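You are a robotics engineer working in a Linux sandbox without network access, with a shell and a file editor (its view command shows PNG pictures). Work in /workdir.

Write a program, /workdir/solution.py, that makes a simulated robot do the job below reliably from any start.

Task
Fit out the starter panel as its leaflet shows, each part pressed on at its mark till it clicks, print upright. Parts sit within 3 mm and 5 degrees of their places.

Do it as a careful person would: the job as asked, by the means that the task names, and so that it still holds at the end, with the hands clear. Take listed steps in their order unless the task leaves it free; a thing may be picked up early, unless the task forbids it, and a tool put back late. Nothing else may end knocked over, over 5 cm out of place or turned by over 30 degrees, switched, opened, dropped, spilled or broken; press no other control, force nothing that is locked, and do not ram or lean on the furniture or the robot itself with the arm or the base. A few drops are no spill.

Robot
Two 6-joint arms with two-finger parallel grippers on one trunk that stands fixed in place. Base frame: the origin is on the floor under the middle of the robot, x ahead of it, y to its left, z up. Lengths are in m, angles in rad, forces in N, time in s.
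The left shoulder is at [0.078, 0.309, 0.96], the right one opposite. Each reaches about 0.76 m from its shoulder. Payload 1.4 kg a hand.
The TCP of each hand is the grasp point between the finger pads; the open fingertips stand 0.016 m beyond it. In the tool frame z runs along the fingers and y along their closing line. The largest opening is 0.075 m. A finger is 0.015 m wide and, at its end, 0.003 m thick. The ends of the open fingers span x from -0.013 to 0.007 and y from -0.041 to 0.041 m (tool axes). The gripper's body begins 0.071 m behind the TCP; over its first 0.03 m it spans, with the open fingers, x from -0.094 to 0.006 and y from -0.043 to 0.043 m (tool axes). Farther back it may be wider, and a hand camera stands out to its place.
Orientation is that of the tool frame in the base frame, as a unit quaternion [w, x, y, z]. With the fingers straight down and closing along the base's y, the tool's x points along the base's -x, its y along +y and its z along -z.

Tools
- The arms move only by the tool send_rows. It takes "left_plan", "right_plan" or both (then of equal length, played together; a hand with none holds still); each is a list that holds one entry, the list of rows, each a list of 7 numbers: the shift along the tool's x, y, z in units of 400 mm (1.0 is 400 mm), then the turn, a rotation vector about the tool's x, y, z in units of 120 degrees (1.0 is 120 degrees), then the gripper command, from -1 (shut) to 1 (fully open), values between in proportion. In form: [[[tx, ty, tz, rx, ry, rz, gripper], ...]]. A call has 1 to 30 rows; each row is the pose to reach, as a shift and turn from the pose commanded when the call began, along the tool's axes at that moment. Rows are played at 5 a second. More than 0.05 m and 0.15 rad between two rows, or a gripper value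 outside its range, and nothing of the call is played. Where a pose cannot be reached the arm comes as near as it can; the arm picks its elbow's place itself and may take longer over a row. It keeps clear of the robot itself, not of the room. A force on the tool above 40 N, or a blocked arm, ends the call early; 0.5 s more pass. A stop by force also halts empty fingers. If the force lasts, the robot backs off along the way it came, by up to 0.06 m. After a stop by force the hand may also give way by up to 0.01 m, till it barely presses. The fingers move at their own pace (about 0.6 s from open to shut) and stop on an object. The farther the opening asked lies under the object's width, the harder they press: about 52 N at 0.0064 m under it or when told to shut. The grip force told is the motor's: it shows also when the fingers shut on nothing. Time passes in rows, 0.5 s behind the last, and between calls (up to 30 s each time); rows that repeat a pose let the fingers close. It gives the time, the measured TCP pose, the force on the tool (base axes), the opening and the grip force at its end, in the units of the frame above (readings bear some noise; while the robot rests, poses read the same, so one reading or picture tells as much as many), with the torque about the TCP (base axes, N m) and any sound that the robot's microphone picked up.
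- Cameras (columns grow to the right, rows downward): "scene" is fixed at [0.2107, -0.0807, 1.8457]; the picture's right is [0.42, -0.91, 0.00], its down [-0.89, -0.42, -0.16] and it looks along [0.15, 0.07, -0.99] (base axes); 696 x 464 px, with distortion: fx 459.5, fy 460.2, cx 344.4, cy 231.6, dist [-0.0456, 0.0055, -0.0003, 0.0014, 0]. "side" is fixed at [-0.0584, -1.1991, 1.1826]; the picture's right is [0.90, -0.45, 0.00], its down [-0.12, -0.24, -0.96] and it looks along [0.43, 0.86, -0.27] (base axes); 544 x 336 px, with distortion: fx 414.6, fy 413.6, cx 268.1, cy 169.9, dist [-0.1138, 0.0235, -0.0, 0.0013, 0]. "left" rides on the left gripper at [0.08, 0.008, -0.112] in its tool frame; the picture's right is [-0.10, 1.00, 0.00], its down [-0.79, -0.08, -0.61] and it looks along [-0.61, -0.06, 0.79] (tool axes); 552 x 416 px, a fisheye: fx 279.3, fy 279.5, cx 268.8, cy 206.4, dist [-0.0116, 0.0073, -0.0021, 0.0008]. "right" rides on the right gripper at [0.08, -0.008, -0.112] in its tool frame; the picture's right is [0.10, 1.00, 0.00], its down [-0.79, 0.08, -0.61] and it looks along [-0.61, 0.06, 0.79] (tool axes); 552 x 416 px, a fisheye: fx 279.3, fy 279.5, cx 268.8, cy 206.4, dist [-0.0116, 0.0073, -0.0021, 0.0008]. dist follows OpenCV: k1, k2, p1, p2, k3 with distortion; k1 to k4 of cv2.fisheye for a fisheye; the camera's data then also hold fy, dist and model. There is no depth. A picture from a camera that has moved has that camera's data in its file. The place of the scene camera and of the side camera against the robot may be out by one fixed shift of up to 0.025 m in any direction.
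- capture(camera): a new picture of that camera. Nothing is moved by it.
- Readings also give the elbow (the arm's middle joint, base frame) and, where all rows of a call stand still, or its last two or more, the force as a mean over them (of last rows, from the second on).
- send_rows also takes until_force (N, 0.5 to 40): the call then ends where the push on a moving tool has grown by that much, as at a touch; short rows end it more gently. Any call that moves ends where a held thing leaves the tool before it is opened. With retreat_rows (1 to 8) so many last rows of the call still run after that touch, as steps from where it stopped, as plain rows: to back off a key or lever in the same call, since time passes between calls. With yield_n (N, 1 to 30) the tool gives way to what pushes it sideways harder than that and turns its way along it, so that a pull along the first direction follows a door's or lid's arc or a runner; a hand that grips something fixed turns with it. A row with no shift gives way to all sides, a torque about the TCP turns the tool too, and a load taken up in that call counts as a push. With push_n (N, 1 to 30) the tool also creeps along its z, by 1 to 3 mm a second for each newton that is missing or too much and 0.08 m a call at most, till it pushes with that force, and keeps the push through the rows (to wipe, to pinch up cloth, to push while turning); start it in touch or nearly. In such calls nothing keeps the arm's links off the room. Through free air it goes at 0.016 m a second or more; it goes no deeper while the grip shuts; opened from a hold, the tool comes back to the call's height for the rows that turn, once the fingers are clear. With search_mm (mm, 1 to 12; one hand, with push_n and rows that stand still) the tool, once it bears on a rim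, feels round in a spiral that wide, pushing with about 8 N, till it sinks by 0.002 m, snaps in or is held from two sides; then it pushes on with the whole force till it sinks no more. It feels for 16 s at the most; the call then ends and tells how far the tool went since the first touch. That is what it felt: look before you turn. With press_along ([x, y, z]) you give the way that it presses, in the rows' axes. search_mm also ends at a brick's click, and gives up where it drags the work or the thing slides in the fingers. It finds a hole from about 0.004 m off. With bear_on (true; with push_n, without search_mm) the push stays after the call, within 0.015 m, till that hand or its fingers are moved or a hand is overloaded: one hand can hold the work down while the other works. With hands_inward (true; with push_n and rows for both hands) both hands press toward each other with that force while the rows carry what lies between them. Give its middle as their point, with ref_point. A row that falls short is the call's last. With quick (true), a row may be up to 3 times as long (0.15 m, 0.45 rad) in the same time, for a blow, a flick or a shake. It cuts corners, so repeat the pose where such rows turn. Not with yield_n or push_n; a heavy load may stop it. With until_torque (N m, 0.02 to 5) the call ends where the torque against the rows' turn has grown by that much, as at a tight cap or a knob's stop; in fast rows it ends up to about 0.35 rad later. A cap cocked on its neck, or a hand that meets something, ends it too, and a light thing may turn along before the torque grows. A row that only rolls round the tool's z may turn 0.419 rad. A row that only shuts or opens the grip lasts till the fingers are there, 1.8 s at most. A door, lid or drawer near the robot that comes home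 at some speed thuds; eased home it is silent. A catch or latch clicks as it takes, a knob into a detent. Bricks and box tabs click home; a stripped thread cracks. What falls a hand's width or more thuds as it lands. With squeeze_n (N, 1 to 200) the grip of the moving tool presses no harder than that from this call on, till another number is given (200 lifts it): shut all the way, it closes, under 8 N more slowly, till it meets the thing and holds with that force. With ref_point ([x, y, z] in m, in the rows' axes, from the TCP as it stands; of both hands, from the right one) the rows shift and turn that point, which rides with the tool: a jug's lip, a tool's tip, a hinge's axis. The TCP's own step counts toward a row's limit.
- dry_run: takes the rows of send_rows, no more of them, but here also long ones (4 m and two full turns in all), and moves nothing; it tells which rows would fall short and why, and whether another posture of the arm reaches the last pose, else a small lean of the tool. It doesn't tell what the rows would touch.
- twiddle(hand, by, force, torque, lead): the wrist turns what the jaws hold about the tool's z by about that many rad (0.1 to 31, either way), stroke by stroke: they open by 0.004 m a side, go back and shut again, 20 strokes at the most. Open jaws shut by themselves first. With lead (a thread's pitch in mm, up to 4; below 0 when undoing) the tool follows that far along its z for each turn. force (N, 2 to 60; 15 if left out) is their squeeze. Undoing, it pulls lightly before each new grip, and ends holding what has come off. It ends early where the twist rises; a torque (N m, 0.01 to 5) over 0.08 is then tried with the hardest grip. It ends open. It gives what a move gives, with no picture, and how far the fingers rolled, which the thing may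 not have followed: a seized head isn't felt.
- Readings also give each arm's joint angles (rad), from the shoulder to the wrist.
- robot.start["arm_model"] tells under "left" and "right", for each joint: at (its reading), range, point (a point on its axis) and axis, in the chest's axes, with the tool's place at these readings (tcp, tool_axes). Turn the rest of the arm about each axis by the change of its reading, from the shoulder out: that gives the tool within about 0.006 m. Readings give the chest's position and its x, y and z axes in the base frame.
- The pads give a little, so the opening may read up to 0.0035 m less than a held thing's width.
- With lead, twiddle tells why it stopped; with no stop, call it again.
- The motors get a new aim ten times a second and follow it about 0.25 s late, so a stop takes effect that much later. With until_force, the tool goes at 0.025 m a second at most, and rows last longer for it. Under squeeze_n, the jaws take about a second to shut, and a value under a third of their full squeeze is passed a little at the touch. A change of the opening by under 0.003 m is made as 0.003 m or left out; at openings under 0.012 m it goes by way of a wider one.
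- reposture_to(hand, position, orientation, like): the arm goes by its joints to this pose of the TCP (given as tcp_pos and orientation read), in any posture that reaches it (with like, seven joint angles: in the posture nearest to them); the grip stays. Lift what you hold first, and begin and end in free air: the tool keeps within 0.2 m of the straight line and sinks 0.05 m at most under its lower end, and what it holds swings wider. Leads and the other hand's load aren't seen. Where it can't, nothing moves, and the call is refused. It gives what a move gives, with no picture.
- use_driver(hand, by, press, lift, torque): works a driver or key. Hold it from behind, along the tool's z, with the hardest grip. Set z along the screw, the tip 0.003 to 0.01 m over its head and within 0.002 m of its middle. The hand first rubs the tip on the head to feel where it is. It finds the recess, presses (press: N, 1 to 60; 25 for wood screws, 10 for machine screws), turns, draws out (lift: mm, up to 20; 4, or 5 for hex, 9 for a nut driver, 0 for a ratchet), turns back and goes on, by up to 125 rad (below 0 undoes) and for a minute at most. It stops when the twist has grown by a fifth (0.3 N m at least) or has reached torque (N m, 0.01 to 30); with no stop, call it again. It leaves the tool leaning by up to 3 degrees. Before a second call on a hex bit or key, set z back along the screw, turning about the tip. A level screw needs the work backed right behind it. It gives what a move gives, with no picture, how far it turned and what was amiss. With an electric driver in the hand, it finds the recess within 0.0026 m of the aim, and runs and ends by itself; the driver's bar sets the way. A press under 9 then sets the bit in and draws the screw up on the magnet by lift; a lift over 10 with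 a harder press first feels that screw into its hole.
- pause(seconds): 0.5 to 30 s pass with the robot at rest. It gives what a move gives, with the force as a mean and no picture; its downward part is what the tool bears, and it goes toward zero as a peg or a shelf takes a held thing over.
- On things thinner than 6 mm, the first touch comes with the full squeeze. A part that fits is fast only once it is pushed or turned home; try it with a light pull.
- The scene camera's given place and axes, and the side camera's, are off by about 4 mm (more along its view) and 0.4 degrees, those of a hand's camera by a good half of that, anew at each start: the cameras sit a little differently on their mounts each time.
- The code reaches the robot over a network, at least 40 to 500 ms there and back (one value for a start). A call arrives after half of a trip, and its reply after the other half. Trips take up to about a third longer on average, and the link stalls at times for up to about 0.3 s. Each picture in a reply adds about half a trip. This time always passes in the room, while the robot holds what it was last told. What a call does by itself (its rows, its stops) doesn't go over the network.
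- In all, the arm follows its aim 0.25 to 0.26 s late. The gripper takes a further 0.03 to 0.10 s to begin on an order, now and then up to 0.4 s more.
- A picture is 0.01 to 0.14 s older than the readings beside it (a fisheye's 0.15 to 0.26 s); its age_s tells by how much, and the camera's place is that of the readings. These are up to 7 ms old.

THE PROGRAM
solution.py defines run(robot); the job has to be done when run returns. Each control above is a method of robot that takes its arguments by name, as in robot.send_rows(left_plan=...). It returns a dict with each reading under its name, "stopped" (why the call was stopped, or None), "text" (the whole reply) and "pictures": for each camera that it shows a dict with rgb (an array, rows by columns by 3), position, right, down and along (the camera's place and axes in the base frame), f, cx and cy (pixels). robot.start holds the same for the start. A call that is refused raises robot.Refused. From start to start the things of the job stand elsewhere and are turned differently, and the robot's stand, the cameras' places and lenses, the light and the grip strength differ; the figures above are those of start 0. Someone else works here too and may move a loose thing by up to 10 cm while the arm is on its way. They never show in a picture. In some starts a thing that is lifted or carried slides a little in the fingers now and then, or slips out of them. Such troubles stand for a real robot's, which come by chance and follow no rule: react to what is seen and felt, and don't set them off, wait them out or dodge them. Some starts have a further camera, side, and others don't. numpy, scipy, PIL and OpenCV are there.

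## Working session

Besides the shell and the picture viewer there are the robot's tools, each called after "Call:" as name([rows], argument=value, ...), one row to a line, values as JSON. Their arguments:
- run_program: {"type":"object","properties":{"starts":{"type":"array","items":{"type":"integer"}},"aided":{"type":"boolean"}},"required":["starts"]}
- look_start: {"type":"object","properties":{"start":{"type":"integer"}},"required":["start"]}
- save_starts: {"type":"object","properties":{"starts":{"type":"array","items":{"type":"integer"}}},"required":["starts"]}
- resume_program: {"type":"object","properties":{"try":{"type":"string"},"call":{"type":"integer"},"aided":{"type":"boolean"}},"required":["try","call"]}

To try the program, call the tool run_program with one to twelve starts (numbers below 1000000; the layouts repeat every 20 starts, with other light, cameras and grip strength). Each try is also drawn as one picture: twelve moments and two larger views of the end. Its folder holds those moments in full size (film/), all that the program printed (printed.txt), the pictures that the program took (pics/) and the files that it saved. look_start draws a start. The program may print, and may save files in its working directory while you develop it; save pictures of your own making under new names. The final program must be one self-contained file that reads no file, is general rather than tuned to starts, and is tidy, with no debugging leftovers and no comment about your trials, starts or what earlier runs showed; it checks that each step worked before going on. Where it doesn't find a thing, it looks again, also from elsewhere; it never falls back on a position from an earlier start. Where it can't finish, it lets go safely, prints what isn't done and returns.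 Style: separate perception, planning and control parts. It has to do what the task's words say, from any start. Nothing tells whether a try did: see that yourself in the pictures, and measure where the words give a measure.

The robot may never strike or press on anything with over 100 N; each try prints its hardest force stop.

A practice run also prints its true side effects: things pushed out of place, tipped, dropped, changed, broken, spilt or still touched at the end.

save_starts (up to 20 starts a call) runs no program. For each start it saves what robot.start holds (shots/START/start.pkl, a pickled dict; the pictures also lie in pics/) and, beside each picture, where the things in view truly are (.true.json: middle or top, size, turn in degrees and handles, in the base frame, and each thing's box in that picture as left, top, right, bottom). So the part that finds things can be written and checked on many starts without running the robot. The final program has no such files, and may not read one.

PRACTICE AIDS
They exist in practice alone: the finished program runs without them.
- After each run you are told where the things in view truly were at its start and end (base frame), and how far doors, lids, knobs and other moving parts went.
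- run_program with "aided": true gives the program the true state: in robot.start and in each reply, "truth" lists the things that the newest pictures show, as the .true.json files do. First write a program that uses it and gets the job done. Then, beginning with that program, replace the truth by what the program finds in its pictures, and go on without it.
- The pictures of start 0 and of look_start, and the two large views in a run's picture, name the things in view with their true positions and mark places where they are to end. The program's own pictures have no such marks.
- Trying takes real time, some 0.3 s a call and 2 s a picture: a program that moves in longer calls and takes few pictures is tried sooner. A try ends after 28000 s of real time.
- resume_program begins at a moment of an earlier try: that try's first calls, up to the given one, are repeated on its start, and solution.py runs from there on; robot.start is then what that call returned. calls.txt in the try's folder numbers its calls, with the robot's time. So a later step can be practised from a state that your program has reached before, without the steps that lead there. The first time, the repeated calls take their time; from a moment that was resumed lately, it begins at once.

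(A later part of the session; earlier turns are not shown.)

```bash
cd /workdir && cat src/l_skills.py
```

```text
# =============================================================================
# Control: looking, picking, setting down and pressing on
# =============================================================================

class Workcell:
    """Both arms and the scene.  One arm works at a time, while the other is parked."""

    def __init__(self, robot):
        self.robot, self.scene = robot, Scene()
        self.arms = {hand: Arm(robot, hand) for hand in HANDS}
        self.arm = self.arms["left"]
        self.load = self.hold = None

    @property
    def calibrations(self):
        return {hand: arm.calibration for hand, arm in self.arms.items()}

    def planner(self):
        """A planner for the part in the hand."""
        return Planner(self.calibrations, self.scene.obstacles(self.load), self.load, self.hold)

    # ---- getting about

    def space(self, arm, wary=False):
        """What an arm has to keep clear of; `wary` adds all places where an unseen part may be."""
        return Space(arm.calibration, self.scene.obstacles(self.load) + [UNSURVEYED] * wary)

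    def use(self, hand):
        if self.arm is not self.arms[hand]:
            self.park()
            self.arm = self.arms[hand]
        return self.arm

    def park(self):
        if np.abs(self.arm.q - PARKED).max() > 0.1:
            self.travel(PARKED)

    def travel(self, q, wary=False):
        arm = self.arm
        load = Body(self.load.shape, inverse(self.hold.grasp)) if self.load else None
        way = self.space(arm, wary).route(arm.q, q, max(arm.gap, arm.opening), load)
        if way is None:
            raise Setback(f"the {arm.hand} arm has no free way")
        arm.correction = pose()
        arm.follow(way, 0.7 if load else 1.0)

    def back_off(self):
        tool = self.arm.tool
        self.arm.follow([self.arm.joints(shift(HOVER * way_out(tool)) @ tool)], 0.35)

    # ---- looking

    def look(self, free=True):
        """A picture from the working hand, placed in the world; `free` tells that the hand touches nothing."""
        arm, calibration = self.arm, self.arm.calibration
        arm.correction = pose()
        view = View(self.robot.capture(camera=arm.hand)["pictures"][arm.hand], arm.tool @ calibration.mount)
        view.block_hand(arm.tool, arm.gap)
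        if self.load:
            self.load.T = arm.tool @ inverse(self.hold.grasp)
        note(before=view.T)
        fit = self.scene.register(view, (2 if free else 6) * calibration.doubt(arm.q))
        if fit and free:
            calibration.learn(arm.q, arm.drift, view.T, fit.information)
        arm.correction = view.T @ inverse(calibration.mount) @ inverse(arm.tool)
        note(look=(self, view))
        return view

    def look_at(self, point, distance, merit):
        """Look at a point from the viewpoint that a function of the readings and lines of sight rates best."""
        for extra in (0, 0.04, 0.08):
            q, sights = self.space(self.arm, True).viewpoints(np.array(point), distance + extra)
            if len(q):
                self.arm.opening = FULL_GAP
                self.travel(q[merit(q, sights).argmax()], True)
                return [self.look()]
        return []

    def find_panel(self):
        """Park both arms and place the panel roughly, by the fixed camera."""
        mounts = {hand: inverse(arm.told) @ camera_pose(self.robot.start["pictures"][hand]) for hand, arm in self.arms.items()}
        for arm in self.arms.values():
            arm.follow([PARKED])
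        picture = self.robot.capture(camera="scene")["pictures"]["scene"]
        base = inverse(pose(about(Z, -90), (0.45, 0, 0.74)))
        for search in ((0.25, np.arange(-0.1, 0.11, 0.05), range(-30, 31, 5), 12 * MM),
                       (0.03, np.arange(-0.04, 0.041, 0.01), range(-3, 4))):
            base = inverse(search_panel(View(picture, base @ camera_pose(picture)), *search)[1]) @ base
        for hand, arm in self.arms.items():
            arm.calibration = Calibration(arm.kinematics, base, mounts[hand])

    def calibrate(self, hand):
        """Look at the panel in postures as unlike each other as may be."""
        arm, postures, views = self.use(hand), [], []

        def merit(q, sights):
            novelty = [np.linalg.norm((q - other) * (1, 1, 1, 1, 1, 0.6), axis=1) for other in postures]
            return -4 * sights[:, 2] + (np.min(novelty, 0) if postures else -0.3 * np.abs(q[:, 5]))

        for x, y, distance in ((0, 0, 0.36), (0.03, 0, 0.33)) + ((0.05, -0.03, 0.3),) * 3 + ((0.1, 0, 0.3),):
            views += self.look_at((arm.kinematics.sign * x, y, 0), distance, merit)
            postures.append(arm.q)
        return views

    def scan(self, hand, spots, distance=0.29):
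        """Look down on each of these spots."""
        arm = self.use(hand)

        def merit(q, sights):
            return -6 * sights[:, 2] - 0.3 * np.abs(q - arm.q).max(1) - 0.5 * np.abs(arm.calibration.tool(q)[:, 0, 0])

        return [view for x, y in spots for view in self.look_at((x, y, 0), distance, merit)]

    def scan_side(self, hand):
        spots = [(0.18, 0.16), (0.19, 0.02), (0.19, -0.13), (0.29, -0.07), (0.29, 0.08), (0.38, 0.14), (0.39, 0), (0.38, -0.14)]
        return self.scan(hand, np.array(spots) * (self.arms[hand].kinematics.sign, 1))

    def start_up(self):
        """Find the panel, learn the arms' errors, and find the parts and the leaflet."""
        self.find_panel()
        views = []
        for hand, calibration in self.calibrations.items():
            own = self.calibrate(hand) + self.scan_side(hand)
            calibration.fingertips = find_fingertips(own, calibration.mount)
            calibration.solve()
            views += own
        self.scene.revise(views, WHOLE_TABLE)
        self.scene.leaflet = find_leaflet(views)

    def search(self, point):
        """Look anew at the surroundings of a point, and at the whole table if a part stays missing."""
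        note("  SEARCH", point * 1000, [k.name for k in self.scene.missing])
        ring = np.array([(0, 0), (0.06, 0.06), (0.06, -0.06), (-0.06, -0.06), (-0.06, 0.06)])
        hand = self.arm.hand if abs(point[0]) < 0.08 else HANDS[int(point[0] > 0)]
        views = self.scan(hand, point[:2] + ring, 0.27)
        self.scene.revise(views, point[:2] + np.outer(SIDES, (0.18, 0.18)), True)
        if self.scene.missing:
            views += self.scan(hand, 1.3 * ring + (0, -0.03)) + self.scan_side(hand) + self.scan_side(HANDS[hand == HANDS[0]])
            self.scene.revise(views, WHOLE_TABLE, True)

    def watch_load(self, free=True):
        """Look how the part lies in the hand, and where that is."""
        view = self.look(free)
        seen = self.scene.track_load(view, self.arm.tool, self.load)
        if self.arm.gap < 3 * MM:
            raise Setback(f"the {self.load.kind.name} is no longer in the hand")
        self.hold = self.hold._replace(grasp=inverse(self.load.T) @ self.arm.tool)
        return view

    # ---- handling

    def pick(self, part, hold):
        arm = self.use(hold.hand)
        planned, up = part.T, way_out(part.T @ hold.reach)
        arm.opening = hold.opening
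        self.travel(arm.calibration.joints(shift(HOVER * up) @ part.T @ hold.reach))
        for height in (14 * MM, 0):
            view = self.look()
            if not self.scene.confirm([view], part) or np.any(np.array(apart(planned, part.T)) > (8 * MM, 10)):
                raise Setback(f"the {part.kind.name} isn't where it was")
            if height and self.scene.strays(view, part.middle):
                raise Setback(f"a part near the {part.kind.name} isn't where it was")
            arm.steer(shift(height * up) @ part.T @ hold.reach, tolerance=1.5 * MM)
        arm.grip(0)
        note("   gap %.1f of %.1f" % (arm.gap * 1000, hold.width * 1000))
        if abs(arm.gap - hold.width) > 4 * MM:
            arm.grip(hold.opening)
            self.back_off()
            raise Setback(f"the fingers didn't shut on the {part.kind.name} as they should")
        self.load, self.hold = part, hold
        self.back_off()
        self.watch_load()

    def bring(self, T, offset, tolerance):
        """Steer the held part to an offset (mm) from a pose and look; gives by how much it misses that."""
        goal = shift(np.array(offset) * MM) @ T
        self.arm.steer(goal @ self.hold.grasp, inverse(self.hold.grasp)[:3, 3], tolerance)
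        self.watch_load()
        note("   at", to_twist(shift(-T[:3, 3]) @ self.load.T @ pose(T[:3, :3].T)) * 1000)
        return self.load.T[:3, 3] - goal[:3, 3]

    def let_go(self):
        self.arm.grip(self.arm.gap + JAW_ROOM)
        self.load = self.hold = None
        self.back_off()

    def set_down(self, T):
        arm, part = self.arm, self.load
        self.travel(arm.calibration.joints(shift(HOVER * Z) @ T @ self.hold.grasp))
        self.watch_load()
        self.bring(T, (0, 0, 6), 1.5 * MM)
        q = arm.joints(shift((BOARD_Z - part.corners[:, 2].min()) * Z) @ arm.tool)
        arm.send([q + arm.lead(np.sign(q - arm.q))] * 2, 0.15)
        arm.push(q, PAD, -4 * Z)
        part.T = arm.tool @ inverse(self.hold.grasp)
        self.let_go()
        if not self.scene.confirm([self.look()], part):
            raise Setback(f"the {part.kind.name} didn't stay as it was set down")

    def press_on(self, seat):
        arm, part = self.arm, self.load
        self.travel(arm.calibration.joints(shift(10 * MM * X + HOVER * Z) @ seat @ self.hold.grasp))
        self.watch_load()
        self.bring(seat, (4, 0, 15), 1.5 * MM)
        arm.clicks = 0
        for aside in (0.3, 1.2, -0.6):
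            for _ in range(3):
                miss = self.bring(seat, (aside, 0, 10), 0.7 * MM)
                if np.abs(miss[:2]).max() < 0.8 * MM:
                    break
            q, foot = arm.joints(shift(2 * MM * Z + aside * MM * X) @ seat @ self.hold.grasp), inverse(self.hold.grasp)[:3, 3]
            arm.send([q + arm.lead(np.clip((q - arm.q) / 0.002, -1, 1))] * 2, 0.15)
            arm.push(q, foot, -5 * Z)
            self.watch_load(False)
            note("   touch", to_twist(shift(-seat[:3, 3]) @ self.load.T @ pose(seat[:3, :3].T)) * 1000)
            for force in np.arange(12, HARDEST_PRESS + 1, 4):
                if not arm.clicks:
                    arm.push(q, foot, -force * Z)
                    note("F", force, end=" ")
            arm.push(q, foot, -2 * Z)
            self.watch_load(False)
            note("   pressed", arm.clicks, to_twist(shift(-seat[:3, 3]) @ self.load.T @ pose(seat[:3, :3].T)) * 1000)
            if arm.clicks:
                break
        else:
            raise Setback(f"the {part.kind.name} didn't click")
        part.seated = True
        self.let_go()
        self.scene.confirm([self.look()], part)
        note("   SEATED", part.kind.name, to_twist(shift(-seat[:3, 3]) @ part.T @ pose(seat[:3, :3].T)) * 1000)

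    def carry_out(self, move, seat):
        """Pick a part up and take it where it goes best as it really lies in the hand."""
        self.pick(move.part, move.hold)
        move = self.planner().aside() if seat is None or not move.part.print_known else self.planner().towards(seat)
        note("   then", move.pressing, "%.1f" % move.cost, move.destination[:3, 3] * 1000, "z", (move.destination @ self.hold.grasp)[:3, 2])
        if np.isinf(move.cost):
            raise Setback(f"the {move.part.kind.name} lies badly in the hand")
        (self.press_on if move.pressing else self.set_down)(move.destination)

    def free_hand(self):
        """Set down what the hand holds, or note that it has lost it."""
        if self.load and self.arm.gap < 3 * MM:
            self.scene.parts.remove(self.load)
            self.load = self.hold = None
        elif self.load:
            self.back_off()
            self.watch_load()
            self.set_down(self.planner().aside().destination)


# =============================================================================
# The job
# =============================================================================

def do_step(cell, step):
    """Fit one part of the leaflet; tells whether it is on."""
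    kind, seat = STEPS[step]
    spared, doubtful = [], None
    for _ in range(12):
        move = None
        try:
            cell.free_hand()
            if doubtful is not None or not any(part.kind is kind for part in cell.scene.loose):
                cell.search(np.zeros(3) if doubtful is None else doubtful)
                doubtful = None
            if not any(part.kind is kind for part in cell.scene.loose):
                return False
            move = plan_step(cell.calibrations, cell.scene, step, spared)
            if move is None:
                return False
            note(move=(step, move))
            spared.append(move.part)
            cell.carry_out(move, seat if move.part.kind is kind else None)
        except Setback as setback:
            print(f"Step {step + 1}: {setback}.")
            note("  SETBACK", setback)
            doubtful = move.part.middle if move and not cell.load else cell.arm.tool[:3, 3]
        if move and move.part.seated:
            return True
    return False


def run(robot):
    cell = Workcell(robot)
    cell.start_up()
    for step in range(len(STEPS)):
        if not do_step(cell, step):
            note("FAILED", step)
    cell.park()
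```

```bash
cd /workdir && cat src/e_vision.py src/f_calibration.py
```

```text
# =============================================================================
# Perception: pictures, and fitting the models' edges to them
# =============================================================================

class View:
    """One picture with its lens, its camera's pose in the world and its usable pixels."""

    def __init__(self, picture, T):
        self.rgb = np.asarray(picture["rgb"], np.float32)
        self.T = T
        self.fisheye = picture.get("model") == "fisheye"
        self.focal = np.array([picture["f"], picture.get("fy", picture["f"])])
        self.centre = np.array([picture["cx"], picture["cy"]])
        self.dist = np.array(picture.get("dist", np.zeros(5)), float)
        self.usable = np.zeros(self.rgb.shape[:2], np.uint8)
        self.usable[2:-2, 2:-2] = 1
        if self.fisheye:
            rows, columns = np.indices(self.usable.shape)
            self.usable[np.hypot(columns - self.centre[0], rows - self.centre[1]) > 0.97 * self.focal[0]] = 0

    @property
    def eye(self):
        return self.T[:3, 3]

    def project(self, points):
        x, y, z = np.moveaxis((points - self.eye) @ self.T[:3, :3], -1, 0)
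        k = self.dist
        if self.fisheye:
            r = np.hypot(x, y) + 1e-12
            t = np.minimum(np.arctan2(r, z), 1.6)
            s = t * t
            scale = t * (1 + s * (k[0] + s * (k[1] + s * (k[2] + s * k[3])))) / r
            u, v = x * scale, y * scale
        else:
            z = np.maximum(z, 0.5 * np.hypot(x, y) + 1e-9)
            x, y = x / z, y / z
            s = x * x + y * y
            scale = 1 + s * (k[0] + s * (k[1] + s * k[4]))
            u = x * scale + 2 * k[2] * x * y + k[3] * (s + 2 * x * x)
            v = y * scale + k[2] * (s + 2 * y * y) + 2 * k[3] * x * y
        return np.stack([u, v], -1) * self.focal + self.centre

    def rays(self, pixels):
        K = np.array([[self.focal[0], 0, self.centre[0]], [0, self.focal[1], self.centre[1]], [0, 0, 1]])
        undistort = cv2.fisheye.undistortPoints if self.fisheye else cv2.undistortPoints
        flat = undistort(np.array(pixels, float).reshape(-1, 1, 2), K, self.dist)[:, 0]
        return unit(np.c_[flat, np.ones(len(flat))]) @ self.T[:3, :3].T

    def sees(self, points):
        return lookup(self.usable, self.project(points)) > 0

    def block(self, corners, margin=2):
        """Rule out the pixels that a convex solid with these corners covers."""
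        share = np.linspace(0, 1, 7)[:, None, None, None]
        pixels = self.project((corners[:, None] * share + corners[None] * (1 - share)).reshape(-1, 3))
        hull = cv2.convexHull(pixels.round().astype(np.int32))
        cv2.fillConvexPoly(self.usable, hull, 0)
        cv2.polylines(self.usable, [hull], True, 0, 2 * margin)

    def block_hand(self, tool, gap):
        for side in SIDES:
            for corners in finger_corners(side, gap):
                self.block(apply(tool, corners))
        self.block(apply(tool, np.where(CORNER_SIGNS, (7, 65, -62), (-94, -65, -140)) * MM))


def lookup(image, pixels):
    """Nearest-pixel values; places beyond the picture read its border."""
    columns = np.clip(pixels[..., 0] + 0.5, 0, image.shape[1] - 1).astype(int)
    rows = np.clip(pixels[..., 1] + 0.5, 0, image.shape[0] - 1).astype(int)
    return image[rows, columns]


class Outline:
    """The edge samples of some bodies that one view shows, and the contrast due at each."""

    STEP = 0.5

    def __init__(self, view, bodies, others):
        self.view = view
        points = np.vstack([apply(b.T, b.shape.edge_points) for b in bodies])
        tangents = np.vstack([b.shape.edge_tangents @ b.T[:3, :3].T for b in bodies])
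        printed = np.concatenate([b.shape.edge_printed for b in bodies])
        everything = list(bodies) + list(others)
        reach = np.linalg.norm(points - view.eye, axis=1)
        rays = (points - view.eye) / reach[:, None]
        across = np.cross(rays, tangents)
        length = np.linalg.norm(across, axis=1)
        keep = np.flatnonzero(view.sees(points) & (length > 0.25))
        keep = keep[cast(everything, view.eye, rays[keep], True)[0] > reach[keep] - 1.2 * MM]
        self.points, self.tangents, self.printed = points[keep], tangents[keep], printed[keep]
        aside = unit(across[keep]) * 1.3 / view.focal[0]
        (_, before, _), (_, after, _) = (cast(everything, view.eye, unit(rays[keep] + s * aside)) for s in (-1, 1))
        known = (np.minimum(before, after) >= 0) & (np.maximum(before, after) != PAINT["unknown"])
        contrast = np.log((PAINT_RGB[after] + 15) / (PAINT_RGB[before] + 15)) * known[:, None]
        brightness = contrast.mean(1)
        hue = contrast - brightness[:, None]
        self.brighter = np.sign(brightness) * (np.abs(brightness) > 0.75)
        self.hue = unit(hue) * (np.linalg.norm(hue, axis=1, keepdims=True) > 0.2)
        self.weight = length[keep] * np.where((before != after) | self.printed, 1.0, 0.5)

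    def measure(self, G, frame, reach):
        """With the bodies moved by G: how each sample shifts across its edge (pixels) for a twist
        about `frame`, and the edge strength (0 to 1) in steps across it, up to `reach` pixels."""
        view = self.view
        points, tangents = apply(G, self.points), self.tangents @ G[:3, :3].T
        across = unit(np.cross(points - view.eye, tangents))
        pixels, ahead, beside = view.project(np.array([points, points + 1e-4 * tangents, points + 1e-4 * across]))
        along = unit(ahead - pixels)
        normal = along[:, ::-1] * (1, -1)
        gain = ((beside - pixels) * normal).sum(1, keepdims=True) / 1e-4
        normal = normal * np.sign(gain)
        push = (np.abs(gain) * across) @ frame[:3, :3]
        jacobian = np.c_[push, np.cross(apply(inverse(frame), points), push)]

        offsets = np.arange(-reach - 3, reach + 3.01, self.STEP)
        grid = pixels[:, None] + normal[:, None] * offsets[:, None]
        profile = sum(cv2.remap(view.rgb, (grid + k * along[:, None]).astype(np.float32), None, cv2.INTER_LINEAR)
                      for k in (-1.2, 0, 1.2)) / 3
        taps = np.arange(-4, 5)
        kernel = taps * np.exp(-taps ** 2 / 5.0)
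        slope = cv2.filter2D(profile, -1, (kernel / (kernel @ taps) / self.STEP)[None])
        slope /= cv2.blur(profile, (25, 1), borderType=cv2.BORDER_REPLICATE) + 15
        brightness = slope.mean(2)
        wrong_way = brightness * self.brighter[:, None] < 0
        strength = np.abs(brightness) * np.where(wrong_way, 0.15, 1.0)
        hue_change = np.einsum("nkc,nc->nk", slope, self.hue)
        strength = np.maximum(strength * np.where(self.hue.any(1), 0.5, 1.0)[:, None] + 1.2 * hue_change, 0)
        if self.printed.any():
            level = cv2.GaussianBlur(profile[self.printed].mean(2), (5, 1), 1.0) + 15
            rims = np.roll(level, 4, 1), np.roll(level, -4, 1)
            strength[self.printed] = np.maximum((rims[0] + rims[1] - np.abs(rims[0] - rims[1]) / 2) / 2 / level - 1, 0)
        strength = strength * lookup(view.usable, grid)
        return jacobian, (strength / (strength + 0.06))[:, 6:-6]

    @classmethod
    def peaks(cls, strength, spread):
        """Offset and height of the most likely edge along each profile."""
        offsets = (np.arange(strength.shape[1]) - strength.shape[1] // 2)[1:-1] * cls.STEP
        left, middle, right = strength[:, :-2], strength[:, 1:-1], strength[:, 2:]
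        crest = (middle >= left) & (middle > right)
        best = (middle ** 2 * crest * np.exp(-0.5 * (offsets / spread) ** 2)).argmax(1)
        left, middle, right, crest = (a[np.arange(len(best)), best] for a in (left, middle, right, crest))
        fraction = np.clip(0.5 * (left - right) / (left - 2 * middle + right - 1e-9), -1, 1)
        return offsets[best] + cls.STEP * fraction, middle * crest


class Fit:
    """Moves bodies as one till their edges lie on those in the views.

    `doubt` is how far they may be out, as the deviations or the covariance of a twist about `frame`.
    Afterwards G is the motion in the world, `match` the share of the edges that were found and
    `information` what the edges tell about the twist."""

    def __init__(self, views, bodies, others, frame, doubt):
        self.frame = frame
        self.root = np.diag(doubt) if np.ndim(doubt) == 1 else np.linalg.cholesky(doubt)
        self.prior = np.linalg.inv(self.root @ self.root.T)
        self.twist, self.information = np.zeros(6), np.zeros((6, 6))
        self.match = self.support = 0.0
        for searching in (True, False):
            moved = [Body(b.shape, self.G @ b.T) for b in bodies]
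            self.traced_at = self.G
            self.outlines = [o for o in (Outline(v, moved, others) for v in views) if len(o.points) > 5]
            if not self.outlines:
                return
            self.weight = np.concatenate([o.weight for o in self.outlines])
            if searching:
                self._search()
            for spread in (3.0, 2.0) if searching else (1.5, 1.0):
                self._refine(spread)

    @property
    def G(self):
        return self.frame @ from_twist(self.twist) @ inverse(self.frame)

    @property
    def covariance(self):
        return np.linalg.inv(self.information + self.prior)

    def _measure(self, reach):
        results = [o.measure(self.G @ inverse(self.traced_at), self.frame, reach) for o in self.outlines]
        return np.vstack([r[0] for r in results]), np.vstack([r[1] for r in results])

    def _search(self):
        """Random search over the whole range of doubt, so that nearby wrong edges don't trap the fit."""
        doubt = np.percentile(np.linalg.norm(self._measure(1)[0] @ self.root, axis=1), 80)
        if doubt < 1:
            return
        reach = int(min(2.5 * doubt + 2, 36))
        jacobian, strength = self._measure(reach)
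        pick = slice(None, None, len(jacobian) // 300 + 1)
        jacobian, strength, weight = jacobian[pick] @ self.root, strength[pick], self.weight[pick]
        random = np.random.default_rng(0)
        best = np.zeros((1, 6))
        for scale in (1.0, 0.5, 0.25, 0.12):
            blur = max(0.6, 0.3 * scale * min(doubt, 12)) / Outline.STEP
            soft = cv2.dilate(strength.astype(np.float32) ** 2, np.ones((1, 2 * int(blur / 2) + 1)))
            soft = cv2.GaussianBlur(soft, (6 * int(blur) + 1, 1), blur)
            soft[:, [0, -1]] = 0
            trials = np.vstack([best, best[random.integers(len(best), size=500)] + scale * random.normal(size=(500, 6))])
            index = np.clip((trials @ jacobian.T + reach) / Outline.STEP + 0.5, 0, soft.shape[1] - 1).astype(int)
            score = soft[np.arange(len(soft)), index] @ weight / weight.sum() - 0.003 * (trials ** 2).sum(1)
            best = trials[np.argsort(-score)[:10]]
        self.twist = self.root @ best[0]

    def _refine(self, spread):
        jacobian, strength = self._measure(int(2 * spread + 1))
        offsets, height = Outline.peaks(strength, spread)
        trust = self.weight * np.clip((height - 0.12) / 0.3, 0, 1)
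        noise = 0.4 ** 2 * max(3.0, trust.sum() / 60)
        step = np.zeros(6)
        for _ in range(4):
            weight = trust / (1 + ((offsets - jacobian @ step) / (0.6 * spread)) ** 2) ** 2 / noise
            self.information = jacobian.T @ (weight[:, None] * jacobian)
            step = self.covariance @ (jacobian.T @ (weight * offsets) - self.prior @ self.twist)
        self.twist = to_twist(from_twist(step) @ from_twist(self.twist))
        self.support = trust @ np.exp(-0.5 * ((offsets - jacobian @ step) / 0.7) ** 2)
        self.match = self.support / self.weight.sum()


# =============================================================================
# Perception: where the panel is, and where the arms truly are
# =============================================================================

def camera_pose(picture):
    return pose(turn(rotvec(np.c_[picture["right"], picture["down"], picture["along"]])), picture["position"])


def contrast_maps(rgb, usable, cell):
    """Local contrast in brightness and in warmth of colour, for a map with cells of this size."""
    level = np.log(rgb.astype(np.float32) + 15)
    usable = usable.astype(np.float32)
    maps = []
    for values, reach in ((0.6 * level.mean(2), 0.02), (level[..., 0] - level[..., 2], 0.05)):
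        mean = cv2.GaussianBlur(values * usable, (0, 0), reach / cell)
        mean /= cv2.GaussianBlur(usable, (0, 0), reach / cell) + 1e-6
        maps.append(np.clip(values - mean, -0.3, 0.3) * usable)
    return np.dstack(maps)


def search_panel(view, reach, heights, yaws, cell=6 * MM):
    """Where the panel on its board matches a view best, by the pattern seen from above: (score, pose)."""
    def grid(half):
        return np.dstack(np.meshgrid(np.arange(-half, half + 1), np.arange(-half, half + 1), [0])) * cell

    half, slack = int(0.42 / cell), int(reach / cell)
    eye = 100 * Z
    paints = cast([PANEL, BOARD, TABLE], eye, unit(grid(half).reshape(-1, 3) - eye))[1]
    pattern = PAINT_RGB[paints].reshape(2 * half + 1, -1, 3)
    pattern = contrast_maps(pattern, np.ones(pattern.shape[:2]), cell)
    best = (0.0, pose())
    for height in heights:
        pixels = view.project(grid(half + slack) + height * Z).astype(np.float32)
        usable = lookup(view.usable, pixels)
        seen = contrast_maps(cv2.remap(cv2.blur(view.rgb, (3, 3)), pixels, None, cv2.INTER_LINEAR), usable, cell)
        for yaw in yaws:
            turned = cv2.warpAffine(pattern, cv2.getRotationMatrix2D((half, half), -float(yaw), 1), pattern.shape[:2])
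            _, score, _, place = cv2.minMaxLoc(cv2.matchTemplate(seen, turned, cv2.TM_CCORR) / (turned ** 2).sum())
            if score > best[0]:
                best = (score, pose(about(Z, yaw), (*(np.array(place) - slack) * cell, height)))
    return best


def find_fingertips(views, mount):
    """Where the open fingers' tips are in the camera's frame: they are dark in all of the views."""
    view = views[0]
    silhouette = np.percentile([v.rgb.max(2) for v in views], 85, axis=0)
    pixels = []
    for tip in Calibration.FINGERTIPS:
        u, v = view.project(apply(view.T @ inverse(mount), tip)).round().astype(int)
        window = cv2.resize(silhouette[v - 20:v + 20, u - 20:u + 20], None, fx=4, fy=4)
        _, labels = cv2.connectedComponents((window < np.percentile(window, [3, 70]).mean()).astype(np.uint8))
        rows, columns = np.nonzero(labels == np.bincount(labels[-1], minlength=2)[1:].argmax() + 1)
        end = rows < rows.min() + 16
        pixels.append((np.array([columns[end].mean(), rows[end].mean()]) - 81.5) / 4 + (u, v))
    to_tool = mount[:3, :3] @ view.T[:3, :3].T
    rays = view.rays(pixels) @ to_tool.T
    rays /= rays[:, 2:]
    tips = mount[:3, 3] + rays * np.ptp(Calibration.FINGERTIPS[:, 1]) / np.ptp(rays[:, 1])
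    if np.abs(tips - Calibration.FINGERTIPS).max() < 9 * MM:
        return apply(inverse(mount), tips)
    return None


class Calibration:
    """Learns from sightings of the panel how an arm's joint readings place its hand in the world.

    The unknowns, six of each: the robot's place, the joints' zeros, the camera's seat on the hand, the
    joints' sag under weight and their play."""

    SIGMA = np.array([0.02, 0.02, 0.02, 0.005, 0.008, 0.02] + [0.015, 0.012, 0.012, 0.04, 0.03, 0.045]
                     + [0.003] * 3 + [0.005] * 3 + [1e-4, 0.001, 0.0015, 0.01, 0.008, 0.008] + [0.003] * 6)
    NOISE = np.diag([0.8 * MM] * 3 + [0.003] * 3) ** 2
    FINGERTIPS = np.array([(5, -39, 15.5), (5, 39, 15.5)]) * MM

    def __init__(self, kinematics, base, mount):
        self.kinematics, self.first_base, self.first_mount = kinematics, base, mount
        self.base, self.mount = base, mount
        self.values, self.covariance = np.zeros(30), np.diag(self.SIGMA ** 2)
        self.sightings, self.fingertips = [], None

    def _loads(self, q, drift):
        torques = self.kinematics.weight_torques(q)
        resting = np.tanh(torques / 0.08)
        return torques, resting - (1 - np.abs(resting)) * drift

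    def true_angles(self, q, drift=0):
        """`drift` tells for each joint (-1 to 1) which way it last moved."""
        torques, play = self._loads(q, drift)
        return q + self.values[6:12] + self.values[18:24] * torques + self.values[24:] * play

    def tool(self, q, drift=0):
        return self.base @ self.kinematics.forward(self.true_angles(q, drift))

    def joints(self, T):
        """The readings at which the tool has these poses in the world."""
        q = self.kinematics.backward(inverse(self.base) @ T)
        return 2 * q - self.true_angles(q)

    def _sensitivity(self, q, drift):
        """Camera poses for a batch of readings, and their twists (own axes) for a change of each unknown."""
        cameras = self.tool(q, drift) @ self.mount
        to_camera = np.zeros((len(q), 6, 6))
        to_camera[:, :3, :3] = to_camera[:, 3:, 3:] = np.swapaxes(cameras[:, :3, :3], 1, 2)
        by_base = np.tile(np.eye(6), (len(q), 1, 1))
        by_mount = by_base.copy()
        by_base[:, :3, 3:] = np.cross(cameras[:, None, :3, 3], np.eye(3))
        by_joint = self.kinematics.jacobian(self.true_angles(q, drift), self.mount[:3, 3])
        by_joint = to_camera @ np.kron(np.eye(2), self.base[:3, :3]) @ by_joint
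        torques, play = self._loads(q, drift)
        return cameras, np.concatenate(
            [to_camera @ by_base, by_joint, by_mount, by_joint * torques[:, None], by_joint * play[:, None]], 2)

    def doubt(self, q):
        """Covariance of the camera's pose at these readings, as a twist in its own axes."""
        slopes = self._sensitivity(q[None], 0)[1][0]
        return slopes @ self.covariance @ slopes.T + self.NOISE

    def learn(self, q, drift, camera, information):
        """Take in one measured camera pose, with what the picture told about it."""
        self.sightings.append((q, drift, camera, np.linalg.solve(np.eye(6) + information @ self.NOISE, information)))
        self.solve()

    def solve(self):
        q, drift, seen, weights = (np.array(column) for column in zip(*self.sightings))
        for round_ in range(4):
            cameras, slopes = self._sensitivity(q, drift)
            errors = np.linalg.inv(cameras) @ seen
            errors = np.c_[errors[:, :3, 3], rotvec(errors[:, :3, :3])]
            misfit = np.einsum("ni,nij,nj->n", errors, weights, errors) * (round_ > 0)
            weighted = np.swapaxes(slopes, 1, 2) @ (weights / (1 + misfit / 12)[:, None, None])
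            normal = (weighted @ slopes).sum(0) + np.diag(self.SIGMA ** -2)
            pull = np.einsum("nij,nj->i", weighted, errors) - self.values / self.SIGMA ** 2
            if self.fingertips is not None:
                for tip, due in zip(self.fingertips, apply(inverse(self.mount), self.FINGERTIPS)):
                    slope = np.c_[np.eye(3), np.cross(tip, np.eye(3))] / (0.5 * MM)
                    normal[12:18, 12:18] += slope.T @ slope
                    pull[12:18] += slope.T @ (due - tip) / (0.5 * MM)
            self.covariance = np.linalg.inv(normal)
            self.values = self.values + self.covariance @ pull
            self.base = from_twist(self.values[:6]) @ self.first_base
            self.mount = self.first_mount @ from_twist(self.values[12:18])
```

```bash
cd /workdir && cat src/g_finding.py src/g_scene.py
```

```text
# =============================================================================
# Perception: finding the loose parts
# =============================================================================

def tone(rgb):
    """Brightness, warmth and greenness, on a logarithmic scale."""
    return np.log(rgb + np.float32(15)) @ np.float32([[1 / 3, 1, -0.5], [1 / 3, 0, 1], [1 / 3, -1, -0.5]])


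def likeness(tones, paints):
    """How well (0 to 1) tones pass for these paints, in light or shade."""
    due = tone(PAINT_RGB[paints]).astype(np.float32)
    error = tones - due
    leeway = 0.11 + 0.25 * np.hypot(due[..., 1], due[..., 2])
    return np.exp(-0.5 * ((error[..., 0] / 0.42) ** 2 + (error[..., 1] ** 2 + 3 * error[..., 2] ** 2) / leeway ** 2))


def colour_cast(view, bodies):
    """What the light and the camera add to a view's tones, judged by the board and the table round it."""
    pixels = np.argwhere(view.usable[::12, ::12])[:, ::-1] * 12
    rays = view.rays(pixels)
    depth, paints, _ = cast(bodies, view.eye, rays)
    near = BOARD.distance(view.eye + np.minimum(depth, 9)[:, None] * rays) < 0.05
    keep = near & np.isin(paints, [PAINT["wood"], PAINT["table"]])
    if keep.sum() < 10:
        return np.zeros(3, np.float32)
    return np.median(tone(lookup(view.rgb, pixels[keep])) - tone(PAINT_RGB[paints[keep]]), 0).astype(np.float32)


def vantage(view, points):
    """How good a view is of these points: near, and from above."""
    offsets = view.eye - points
    return np.maximum(offsets[..., 2], 0) ** 4 / (offsets ** 2).sum(-1) ** 3


def ground_height(points):
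    """The height of the board or the table under points, rounded off at the board's edge."""
    outside = (np.abs(points - BOARD.middle) - BOARD.shape.size / 2)[..., :2].max(-1)
    return np.interp(outside, (-0.01, 0.03), (BOARD_Z, TABLE_Z))


class Sweep:
    """The level edges and the tones that several views agree on, at each point of a block over the ground."""

    CELL, BORDER, DIRECTIONS = 3 * MM, 34, 12

    def __init__(self, views, low, high, taken, height=0.085):
        x, y = (np.arange(a, b, self.CELL) for a, b in zip(low[:2], high[:2]))
        self.ground = np.dstack(np.meshgrid(x, y, [0.0]))
        self.ground[..., 2] = ground_height(self.ground)
        self.layers = np.zeros((int(height / self.CELL) + 1, len(y), len(x), 6), np.float32)
        for view in views:
            self._add(view)
        self.layers[..., :5] /= self.layers[..., 5:] + 0.3
        self.maps, self.taken = {}, taken

    def _add(self, view):
        left, top, width, height = cv2.boundingRect(((vantage(view, self.ground) > 1.5) & view.sees(self.ground)).astype(np.uint8))
        if min(width, height) < 8:
            return
        window = np.s_[top:top + height, left:left + width]
        tones = tone(view.rgb) - view.cast
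        usable = cv2.erode(view.usable, np.ones((5, 5)))
        for index, layer in enumerate(self.layers):
            points = self.ground[window] + index * self.CELL * Z
            pixels = view.project(points).astype(np.float32)
            flat = cv2.remap(tones, cv2.resize(pixels, None, fx=2, fy=2), None, cv2.INTER_LINEAR)
            dx, dy = (cv2.Sobel(flat, -1, k, 1 - k, scale=0.25) for k in (1, 0))
            xx, yy, xy = (cv2.GaussianBlur(cv2.resize(product @ np.float32([1, 1, 2]), (width, height)), (3, 3), 0.55)
                          for product in (dx * dx, dy * dy, dx * dy))
            energy = xx + yy + 0.02
            values = np.dstack([(yy - xx) / energy, -2 * xy / energy, cv2.resize(flat, (width, height)), np.ones_like(xx)])
            layer[window] += values * (vantage(view, points) * lookup(usable, pixels))[..., None]

    def _map(self, level, feature):
        """How plainly (0 to 255) one level shows an edge in some direction or, for higher numbers, a paint."""
        if (level, feature) not in self.maps:
            layer = self.layers[min(level, len(self.layers) - 1)]
            if feature < self.DIRECTIONS:
                angle = 2 * np.pi * feature / self.DIRECTIONS
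                values = np.clip(layer[..., 0] * np.cos(angle) + layer[..., 1] * np.sin(angle), 0, 1)
            else:
                values = likeness(layer[..., 2:5] * (1 + 0.3 / (layer[..., 5:] + 1e-6)), feature - self.DIRECTIONS)
            self.maps[level, feature] = np.pad((255 * values).astype(np.uint8), self.BORDER)
        return self.maps[level, feature]

    def _mean(self, points, features):
        rows, columns = self.ground.shape[:2]
        total = np.zeros((rows, columns), np.uint16)
        cells = (points / self.CELL).round().astype(int) + (self.BORDER, self.BORDER, 0)
        for (x, y, level), feature in zip(cells.tolist(), features.tolist()):
            total += self._map(level, feature)[y:y + rows, x:x + columns]
        return total * np.float32(1 / 255 / len(points))

    @staticmethod
    def _top_view(body):
        """The edges (points, headings) and the faces (points, paints) that a body shows from above."""
        shape, R = body.shape, body.T[:3, :3]
        up = np.tile(R[2], (len(shape.edge_points), 1))
        tangents = shape.edge_tangents @ R.T
        free = [np.isinf(shape.cast(shape.edge_points + np.array([x, y, 5]) @ R * 0.2 * MM, up, True)[0])
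                for x in SIDES for y in SIDES]
        edges = np.flatnonzero(np.all(free, 0) & (np.abs(tangents[:, 2]) < 0.75))
        spots = np.random.default_rng(0).uniform(body.corners.min(0) + 2 * MM, body.corners.max(0) - 2 * MM, (80, 3))
        rays = unit(spots - 10 * Z)
        depth, paints, _ = cast([body], 10 * Z, rays)
        faces = np.flatnonzero((paints >= 0) & (paints != PAINT["unknown"]))[:24]
        edges = edges[::len(edges) // 56 + 1]
        return (apply(body.T, shape.edge_points[edges]), np.arctan2(tangents[edges, 1], tangents[edges, 0]),
                10 * Z + depth[faces, None] * rays[faces], paints[faces])

    def candidates(self, shape, attitude, count, lift=0.0):
        """The likeliest poses, with their scores, of a shape that rests in this attitude, at any heading."""
        body = Body(shape, pose(attitude, -attitude @ shape.middle))
        body.T[2, 3] += lift - body.corners[:, 2].min()
        edges, headings, faces, paints = self._top_view(body)
        yaws = np.linspace(0, 360, 4 * int(0.8 * np.hypot(*edges.T[:2]).max() / self.CELL + 2), endpoint=False)
        scores = []
        for yaw in yaws:
            R = about(Z, yaw)
            directions = ((headings + np.radians(yaw)) / np.pi * self.DIRECTIONS).round().astype(int) % self.DIRECTIONS
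            scores.append(self._mean(edges @ R.T, directions) * np.sqrt(self._mean(faces @ R.T, paints + self.DIRECTIONS)))
        free = room(self.ground[..., None, :] + body.middle, 0, self.taken) > min(shape.size.min() / 2, 0.012) - 2 * MM
        scores, found = np.array(scores) * free, []
        for _ in range(count):
            index, row, column = np.unravel_index(scores.argmax(), scores.shape)
            found.append((scores[index, row, column], pose(about(Z, yaws[index]), self.ground[row, column]) @ body.T))
            alike = np.abs((yaws - yaws[index] + 180) % 360 - 180) < 40
            scores[alike, max(row - 6, 0):row + 7, max(column - 6, 0):column + 7] = 0
        return found


def best_views(views, body, count):
    merit = [vantage(view, body.middle) * view.sees(body.corners).mean() ** 3 for view in views]
    return [views[index] for index in np.argsort(merit)[::-1][:count] if merit[index] > 0.15 * max(merit)]


def pixels_on(view, body, count):
    """A grid of about so many usable pixels, over the body's place in a view."""
    corners = view.project(body.corners)
    u, v = (np.linspace(a, b, int(count ** 0.5)) for a, b in zip(corners.min(0), corners.max(0)))
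    pixels = np.dstack(np.meshgrid(u, v)).reshape(-1, 2)
    return pixels[lookup(view.usable, pixels) > 0]


def paint_match(views, body, others):
    """How well (0 to 1) the views show a body's paints where they are due."""
    scores = [[0.0]]
    for view in views:
        pixels = pixels_on(view, body, 300)
        if len(pixels):
            _, paints, owner = cast([body] + others, view.eye, view.rays(pixels))
            mine = (owner == 0) & (paints != PAINT["unknown"])
            scores.append(likeness(tone(lookup(view.rgb, pixels[mine])) - view.cast, paints[mine]))
    return np.concatenate(scores).mean()


def facing_evidence(views, part, others):
    """Above zero where the views show the part as posed rather than turned half round."""
    evidence = 0.0
    for view in views:
        pixels = pixels_on(view, part, 9000)
        if len(pixels) < 100:
            continue
        rays = view.rays(pixels)
        posed, turned = (cast([Body(part.kind.printed, T)] + others, view.eye, rays)[1]
                         for T in (part.T, part.T @ HALF_TURN))
        differ = (posed != turned) & (np.minimum(posed, turned) >= 0)
        area = len(np.unique(pixels[differ].round(), axis=0))
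        if area < 20:
            continue
        seen = tone(cv2.remap(view.rgb, pixels[None, differ].astype(np.float32), None, cv2.INTER_LINEAR)[0]) - view.cast
        misfits = []
        for paints in (posed[differ], turned[differ]):
            error = seen - tone(PAINT_RGB[paints])
            misfits.append(error[:, 0].var() + (error[:, 1:] ** 2 @ (1, 3)).mean() + 0.01)
        evidence += np.log(misfits[1] / misfits[0]) * min(area / 150, 1)
    return evidence


def orient(views, part, others):
    """Turn a part's pose half round if that is how the views show it."""
    if not part.kind.symmetric:
        part.facing += facing_evidence(views, part, others)
        if part.facing < 0:
            part.T, part.facing = part.T @ HALF_TURN, -part.facing


def nearby(body, others, reach=0.1):
    return [other for other in others if other is not body and other.distance(body.middle) < body.shape.radius + reach]


def overlap(body, others):
    """How deep a body lies in the others; below zero, how far it is from them."""
    points = apply(body.T, np.vstack([body.shape.edge_points, 0.7 * body.shape.edge_points + 0.3 * body.shape.middle]))
    return -min([other.distance(points).min() for other in nearby(body, others, 0.02)] + [0.02])


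def verify(views, part, others, doubt=1.0):
    """Fit a part that is about right to its best views; gives how well (0 to 1) they bear it out."""
    views, others = best_views(views, part, 4), nearby(part, others)
    for scale in (doubt, 0.4):
        fit = Fit(views, [part], others, shift(part.middle), scale * np.array([2 * MM, 2 * MM, 3 * MM, 0.1, 0.1, 0.07]))
        part.T = fit.G @ part.T
        if fit.match < 0.3:
            break
    afloat = max(abs(overlap(part, others)) - 2.5 * MM, 0)
    return fit.match * paint_match(views, part, others) ** 0.5 * np.exp(-afloat / (10 * MM))


def find_parts(views, kinds, known, low, high, attitudes, lifts=(0.0,), least=0.36):
    """Search a stretch of the table for one part of each listed kind, beside the bodies already known."""
    sweep = Sweep(views, low, high, [body for body in known if body not in (BOARD, TABLE)], 0.085 + max(lifts))
    trials = []
    for kind in dict.fromkeys(kinds):
        count = 2 * kinds.count(kind) + 3
        candidates = [candidate for attitude in attitudes(kind) for lift in lifts
                      for candidate in sweep.candidates(kind.shape, attitude, count, lift)]
        for _, T in sorted(candidates, key=lambda candidate: -candidate[0])[:count + len(candidates) // 12]:
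            part = Part(kind, T)
            trials.append((verify(views, part, known), part))
    found = []
    for merit, part in sorted(trials, key=lambda trial: -trial[0]):
        wanted = sum(other.kind is part.kind for other in found) < kinds.count(part.kind)
        if merit > least and wanted and max(overlap(part, found), overlap(part, known) - 2 * MM) < 3 * MM:
            found.append(part)
    for part in found:
        orient(best_views(views, part, 6), part, nearby(part, known + found))
        verify(views, part, known + found, 0.4)
    return found


def usual_attitudes(kind):
    """Standing, and lying on a side."""
    return [np.eye(3), about(Y, 90), about(Y, -90)][:1 if kind is COVER else 2 if kind.symmetric else 3] + (
        [about(X, 90)] if kind is RELAY else [])


def find_leaflet(views):
    guesses = [Body(LEAFLET, pose(about(X, -30), (x, y, TABLE_Z + 6 * MM)))
               for x in (-0.12, -0.06, 0, 0.06, 0.12) for y in (0.18, 0.23, 0.28)]
    views = sorted(views, key=lambda view: -view.sees(apply(guesses[7].T, LEAFLET.edge_points)).mean())[:8]
    best = (0.5, None)
    for body in guesses:
        for scale in (1, 0.3):
            fit = Fit(views, [body], [TABLE], shift(body.T[:3, 3]), scale * np.array([0.02, 0.015, 0.002, 0.01, 0.005, 0.08]))
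            body.T = fit.G @ body.T
        if fit.match > best[0]:
            best = (fit.match, body)
    return best[1]


# =============================================================================
# Perception: what is known to be where
# =============================================================================

WHOLE_TABLE = np.array([(-0.53, -0.27), (0.53, 0.29)])
UNSURVEYED = Body(Shape([box("unknown", 1100, 560, (-17, 85))], spacing=1), pose())
LEAFLET_ROOM = Body(Shape([box("unknown", 700, (0, 250), (-30, 310))], spacing=1), pose(about(X, -30), (0, 0.13, 0)))


class Scene:
    """The parts and the leaflet, as the pictures so far show them."""

    SLIDE = np.array([2 * MM, 0.6 * MM, 2 * MM, 0.012, 0.05, 0.012])

    def __init__(self):
        self.parts, self.leaflet = [], None

    @property
    def loose(self):
        return [part for part in self.parts if not part.seated]

    @property
    def missing(self):
        """One kind for each part whose place isn't known."""
        wanted = collections.Counter(kind for kind, _ in STEPS)
        return list((wanted - collections.Counter(part.kind for part in self.parts)).elements())

    def obstacles(self, *without):
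        return [PANEL, self.leaflet or LEAFLET_ROOM] + [part for part in self.parts if part not in without]

    def backdrop(self, *without):
        return [PANEL, BOARD, TABLE] + [part for part in self.parts if part not in without]

    def register(self, view, doubt):
        """Correct a view's pose by the panel and the board in it; gives the fit if it holds."""
        fit = Fit([view], [PANEL, BOARD], [TABLE] + self.parts, view.T, doubt)
        view.match = fit.match
        if fit.match > 0.42:
            view.T = inverse(fit.G) @ view.T
        view.cast = colour_cast(view, self.backdrop())
        return fit if fit.match > 0.42 else None

    def confirm(self, views, part, doubt=1.0):
        """Whether views show a part about where it is thought to be; if so, its pose is brought up to date."""
        trial = Part(part.kind, part.T)
        merit = verify(views, trial, self.backdrop(part), doubt)
        note("      confirm", part.kind.name, "%.2f" % merit, "moved %.1f %.1f" % tuple(np.array(apart(part.T @ shift(part.shape.middle), trial.T @ shift(part.shape.middle))) * (1000, 1)))
        if merit > 0.3:
            part.T = trial.T
            orient(best_views(views, part, 6), part, nearby(part, self.backdrop()))
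        return merit > 0.3

    def plain_in(self, view, part):
        """Whether a view is near enough to a part, and free enough of other things, to tell if it is there."""
        rays = unit(0.7 * part.corners + 0.3 * part.middle - view.eye)
        shown = cast([part] + self.backdrop(part), view.eye, rays, True)[2] == 0
        return vantage(view, part.middle) > 4 and (view.sees(part.corners) & shown).mean() > 0.8

    def strays(self, view, point):
        """The loose parts near a point that a view ought to show and doesn't."""
        return [part for part in self.loose if part.distance(point) < 0.18 and self.plain_in(view, part)
                and verify([view], Part(part.kind, part.T), self.backdrop(part)) < 0.22]

    def track_load(self, view, tool, part):
        """Fit a held part, which may have slid between the pads; tells whether it shows there."""
        others, pad = nearby(part, self.backdrop()), tool @ shift(PAD)
        fits = []
        for scale in (0.7, 2, 5):
            fits.append(Fit([view], [part], others, pad, self.SLIDE * np.array([scale, 1, scale, 1, scale, 1])))
            if fits[-1].match > 0.62:
                break
        fit = max(fits, key=lambda fit: fit.match - 0.04 * fits.index(fit))
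        note("      load", ["%.2f" % f.match for f in fits], fit.twist * 1000)
        if fit.match > 0.3:
            part.T = fit.G @ part.T
        return fit.match > 0.3

    def revise(self, views, area, anyhow=False):
        """Forget the loose parts that new views don't bear out, and search an area for the missing ones:
        as parts are laid out or, with `anyhow`, as they may have fallen."""
        for part in self.loose:
            if sum(self.plain_in(view, part) for view in views) >= 2 and not self.confirm(views, part):
                self.parts.remove(part)
        if self.missing:
            self.parts += find_parts(views, self.missing, self.backdrop(), *area, usual_attitudes)
        if self.missing and anyhow:
            self.parts += find_parts(views, self.missing, self.backdrop(), *area, lambda kind: ATTITUDES, (0, 0.008, 0.015, 0.038))
```

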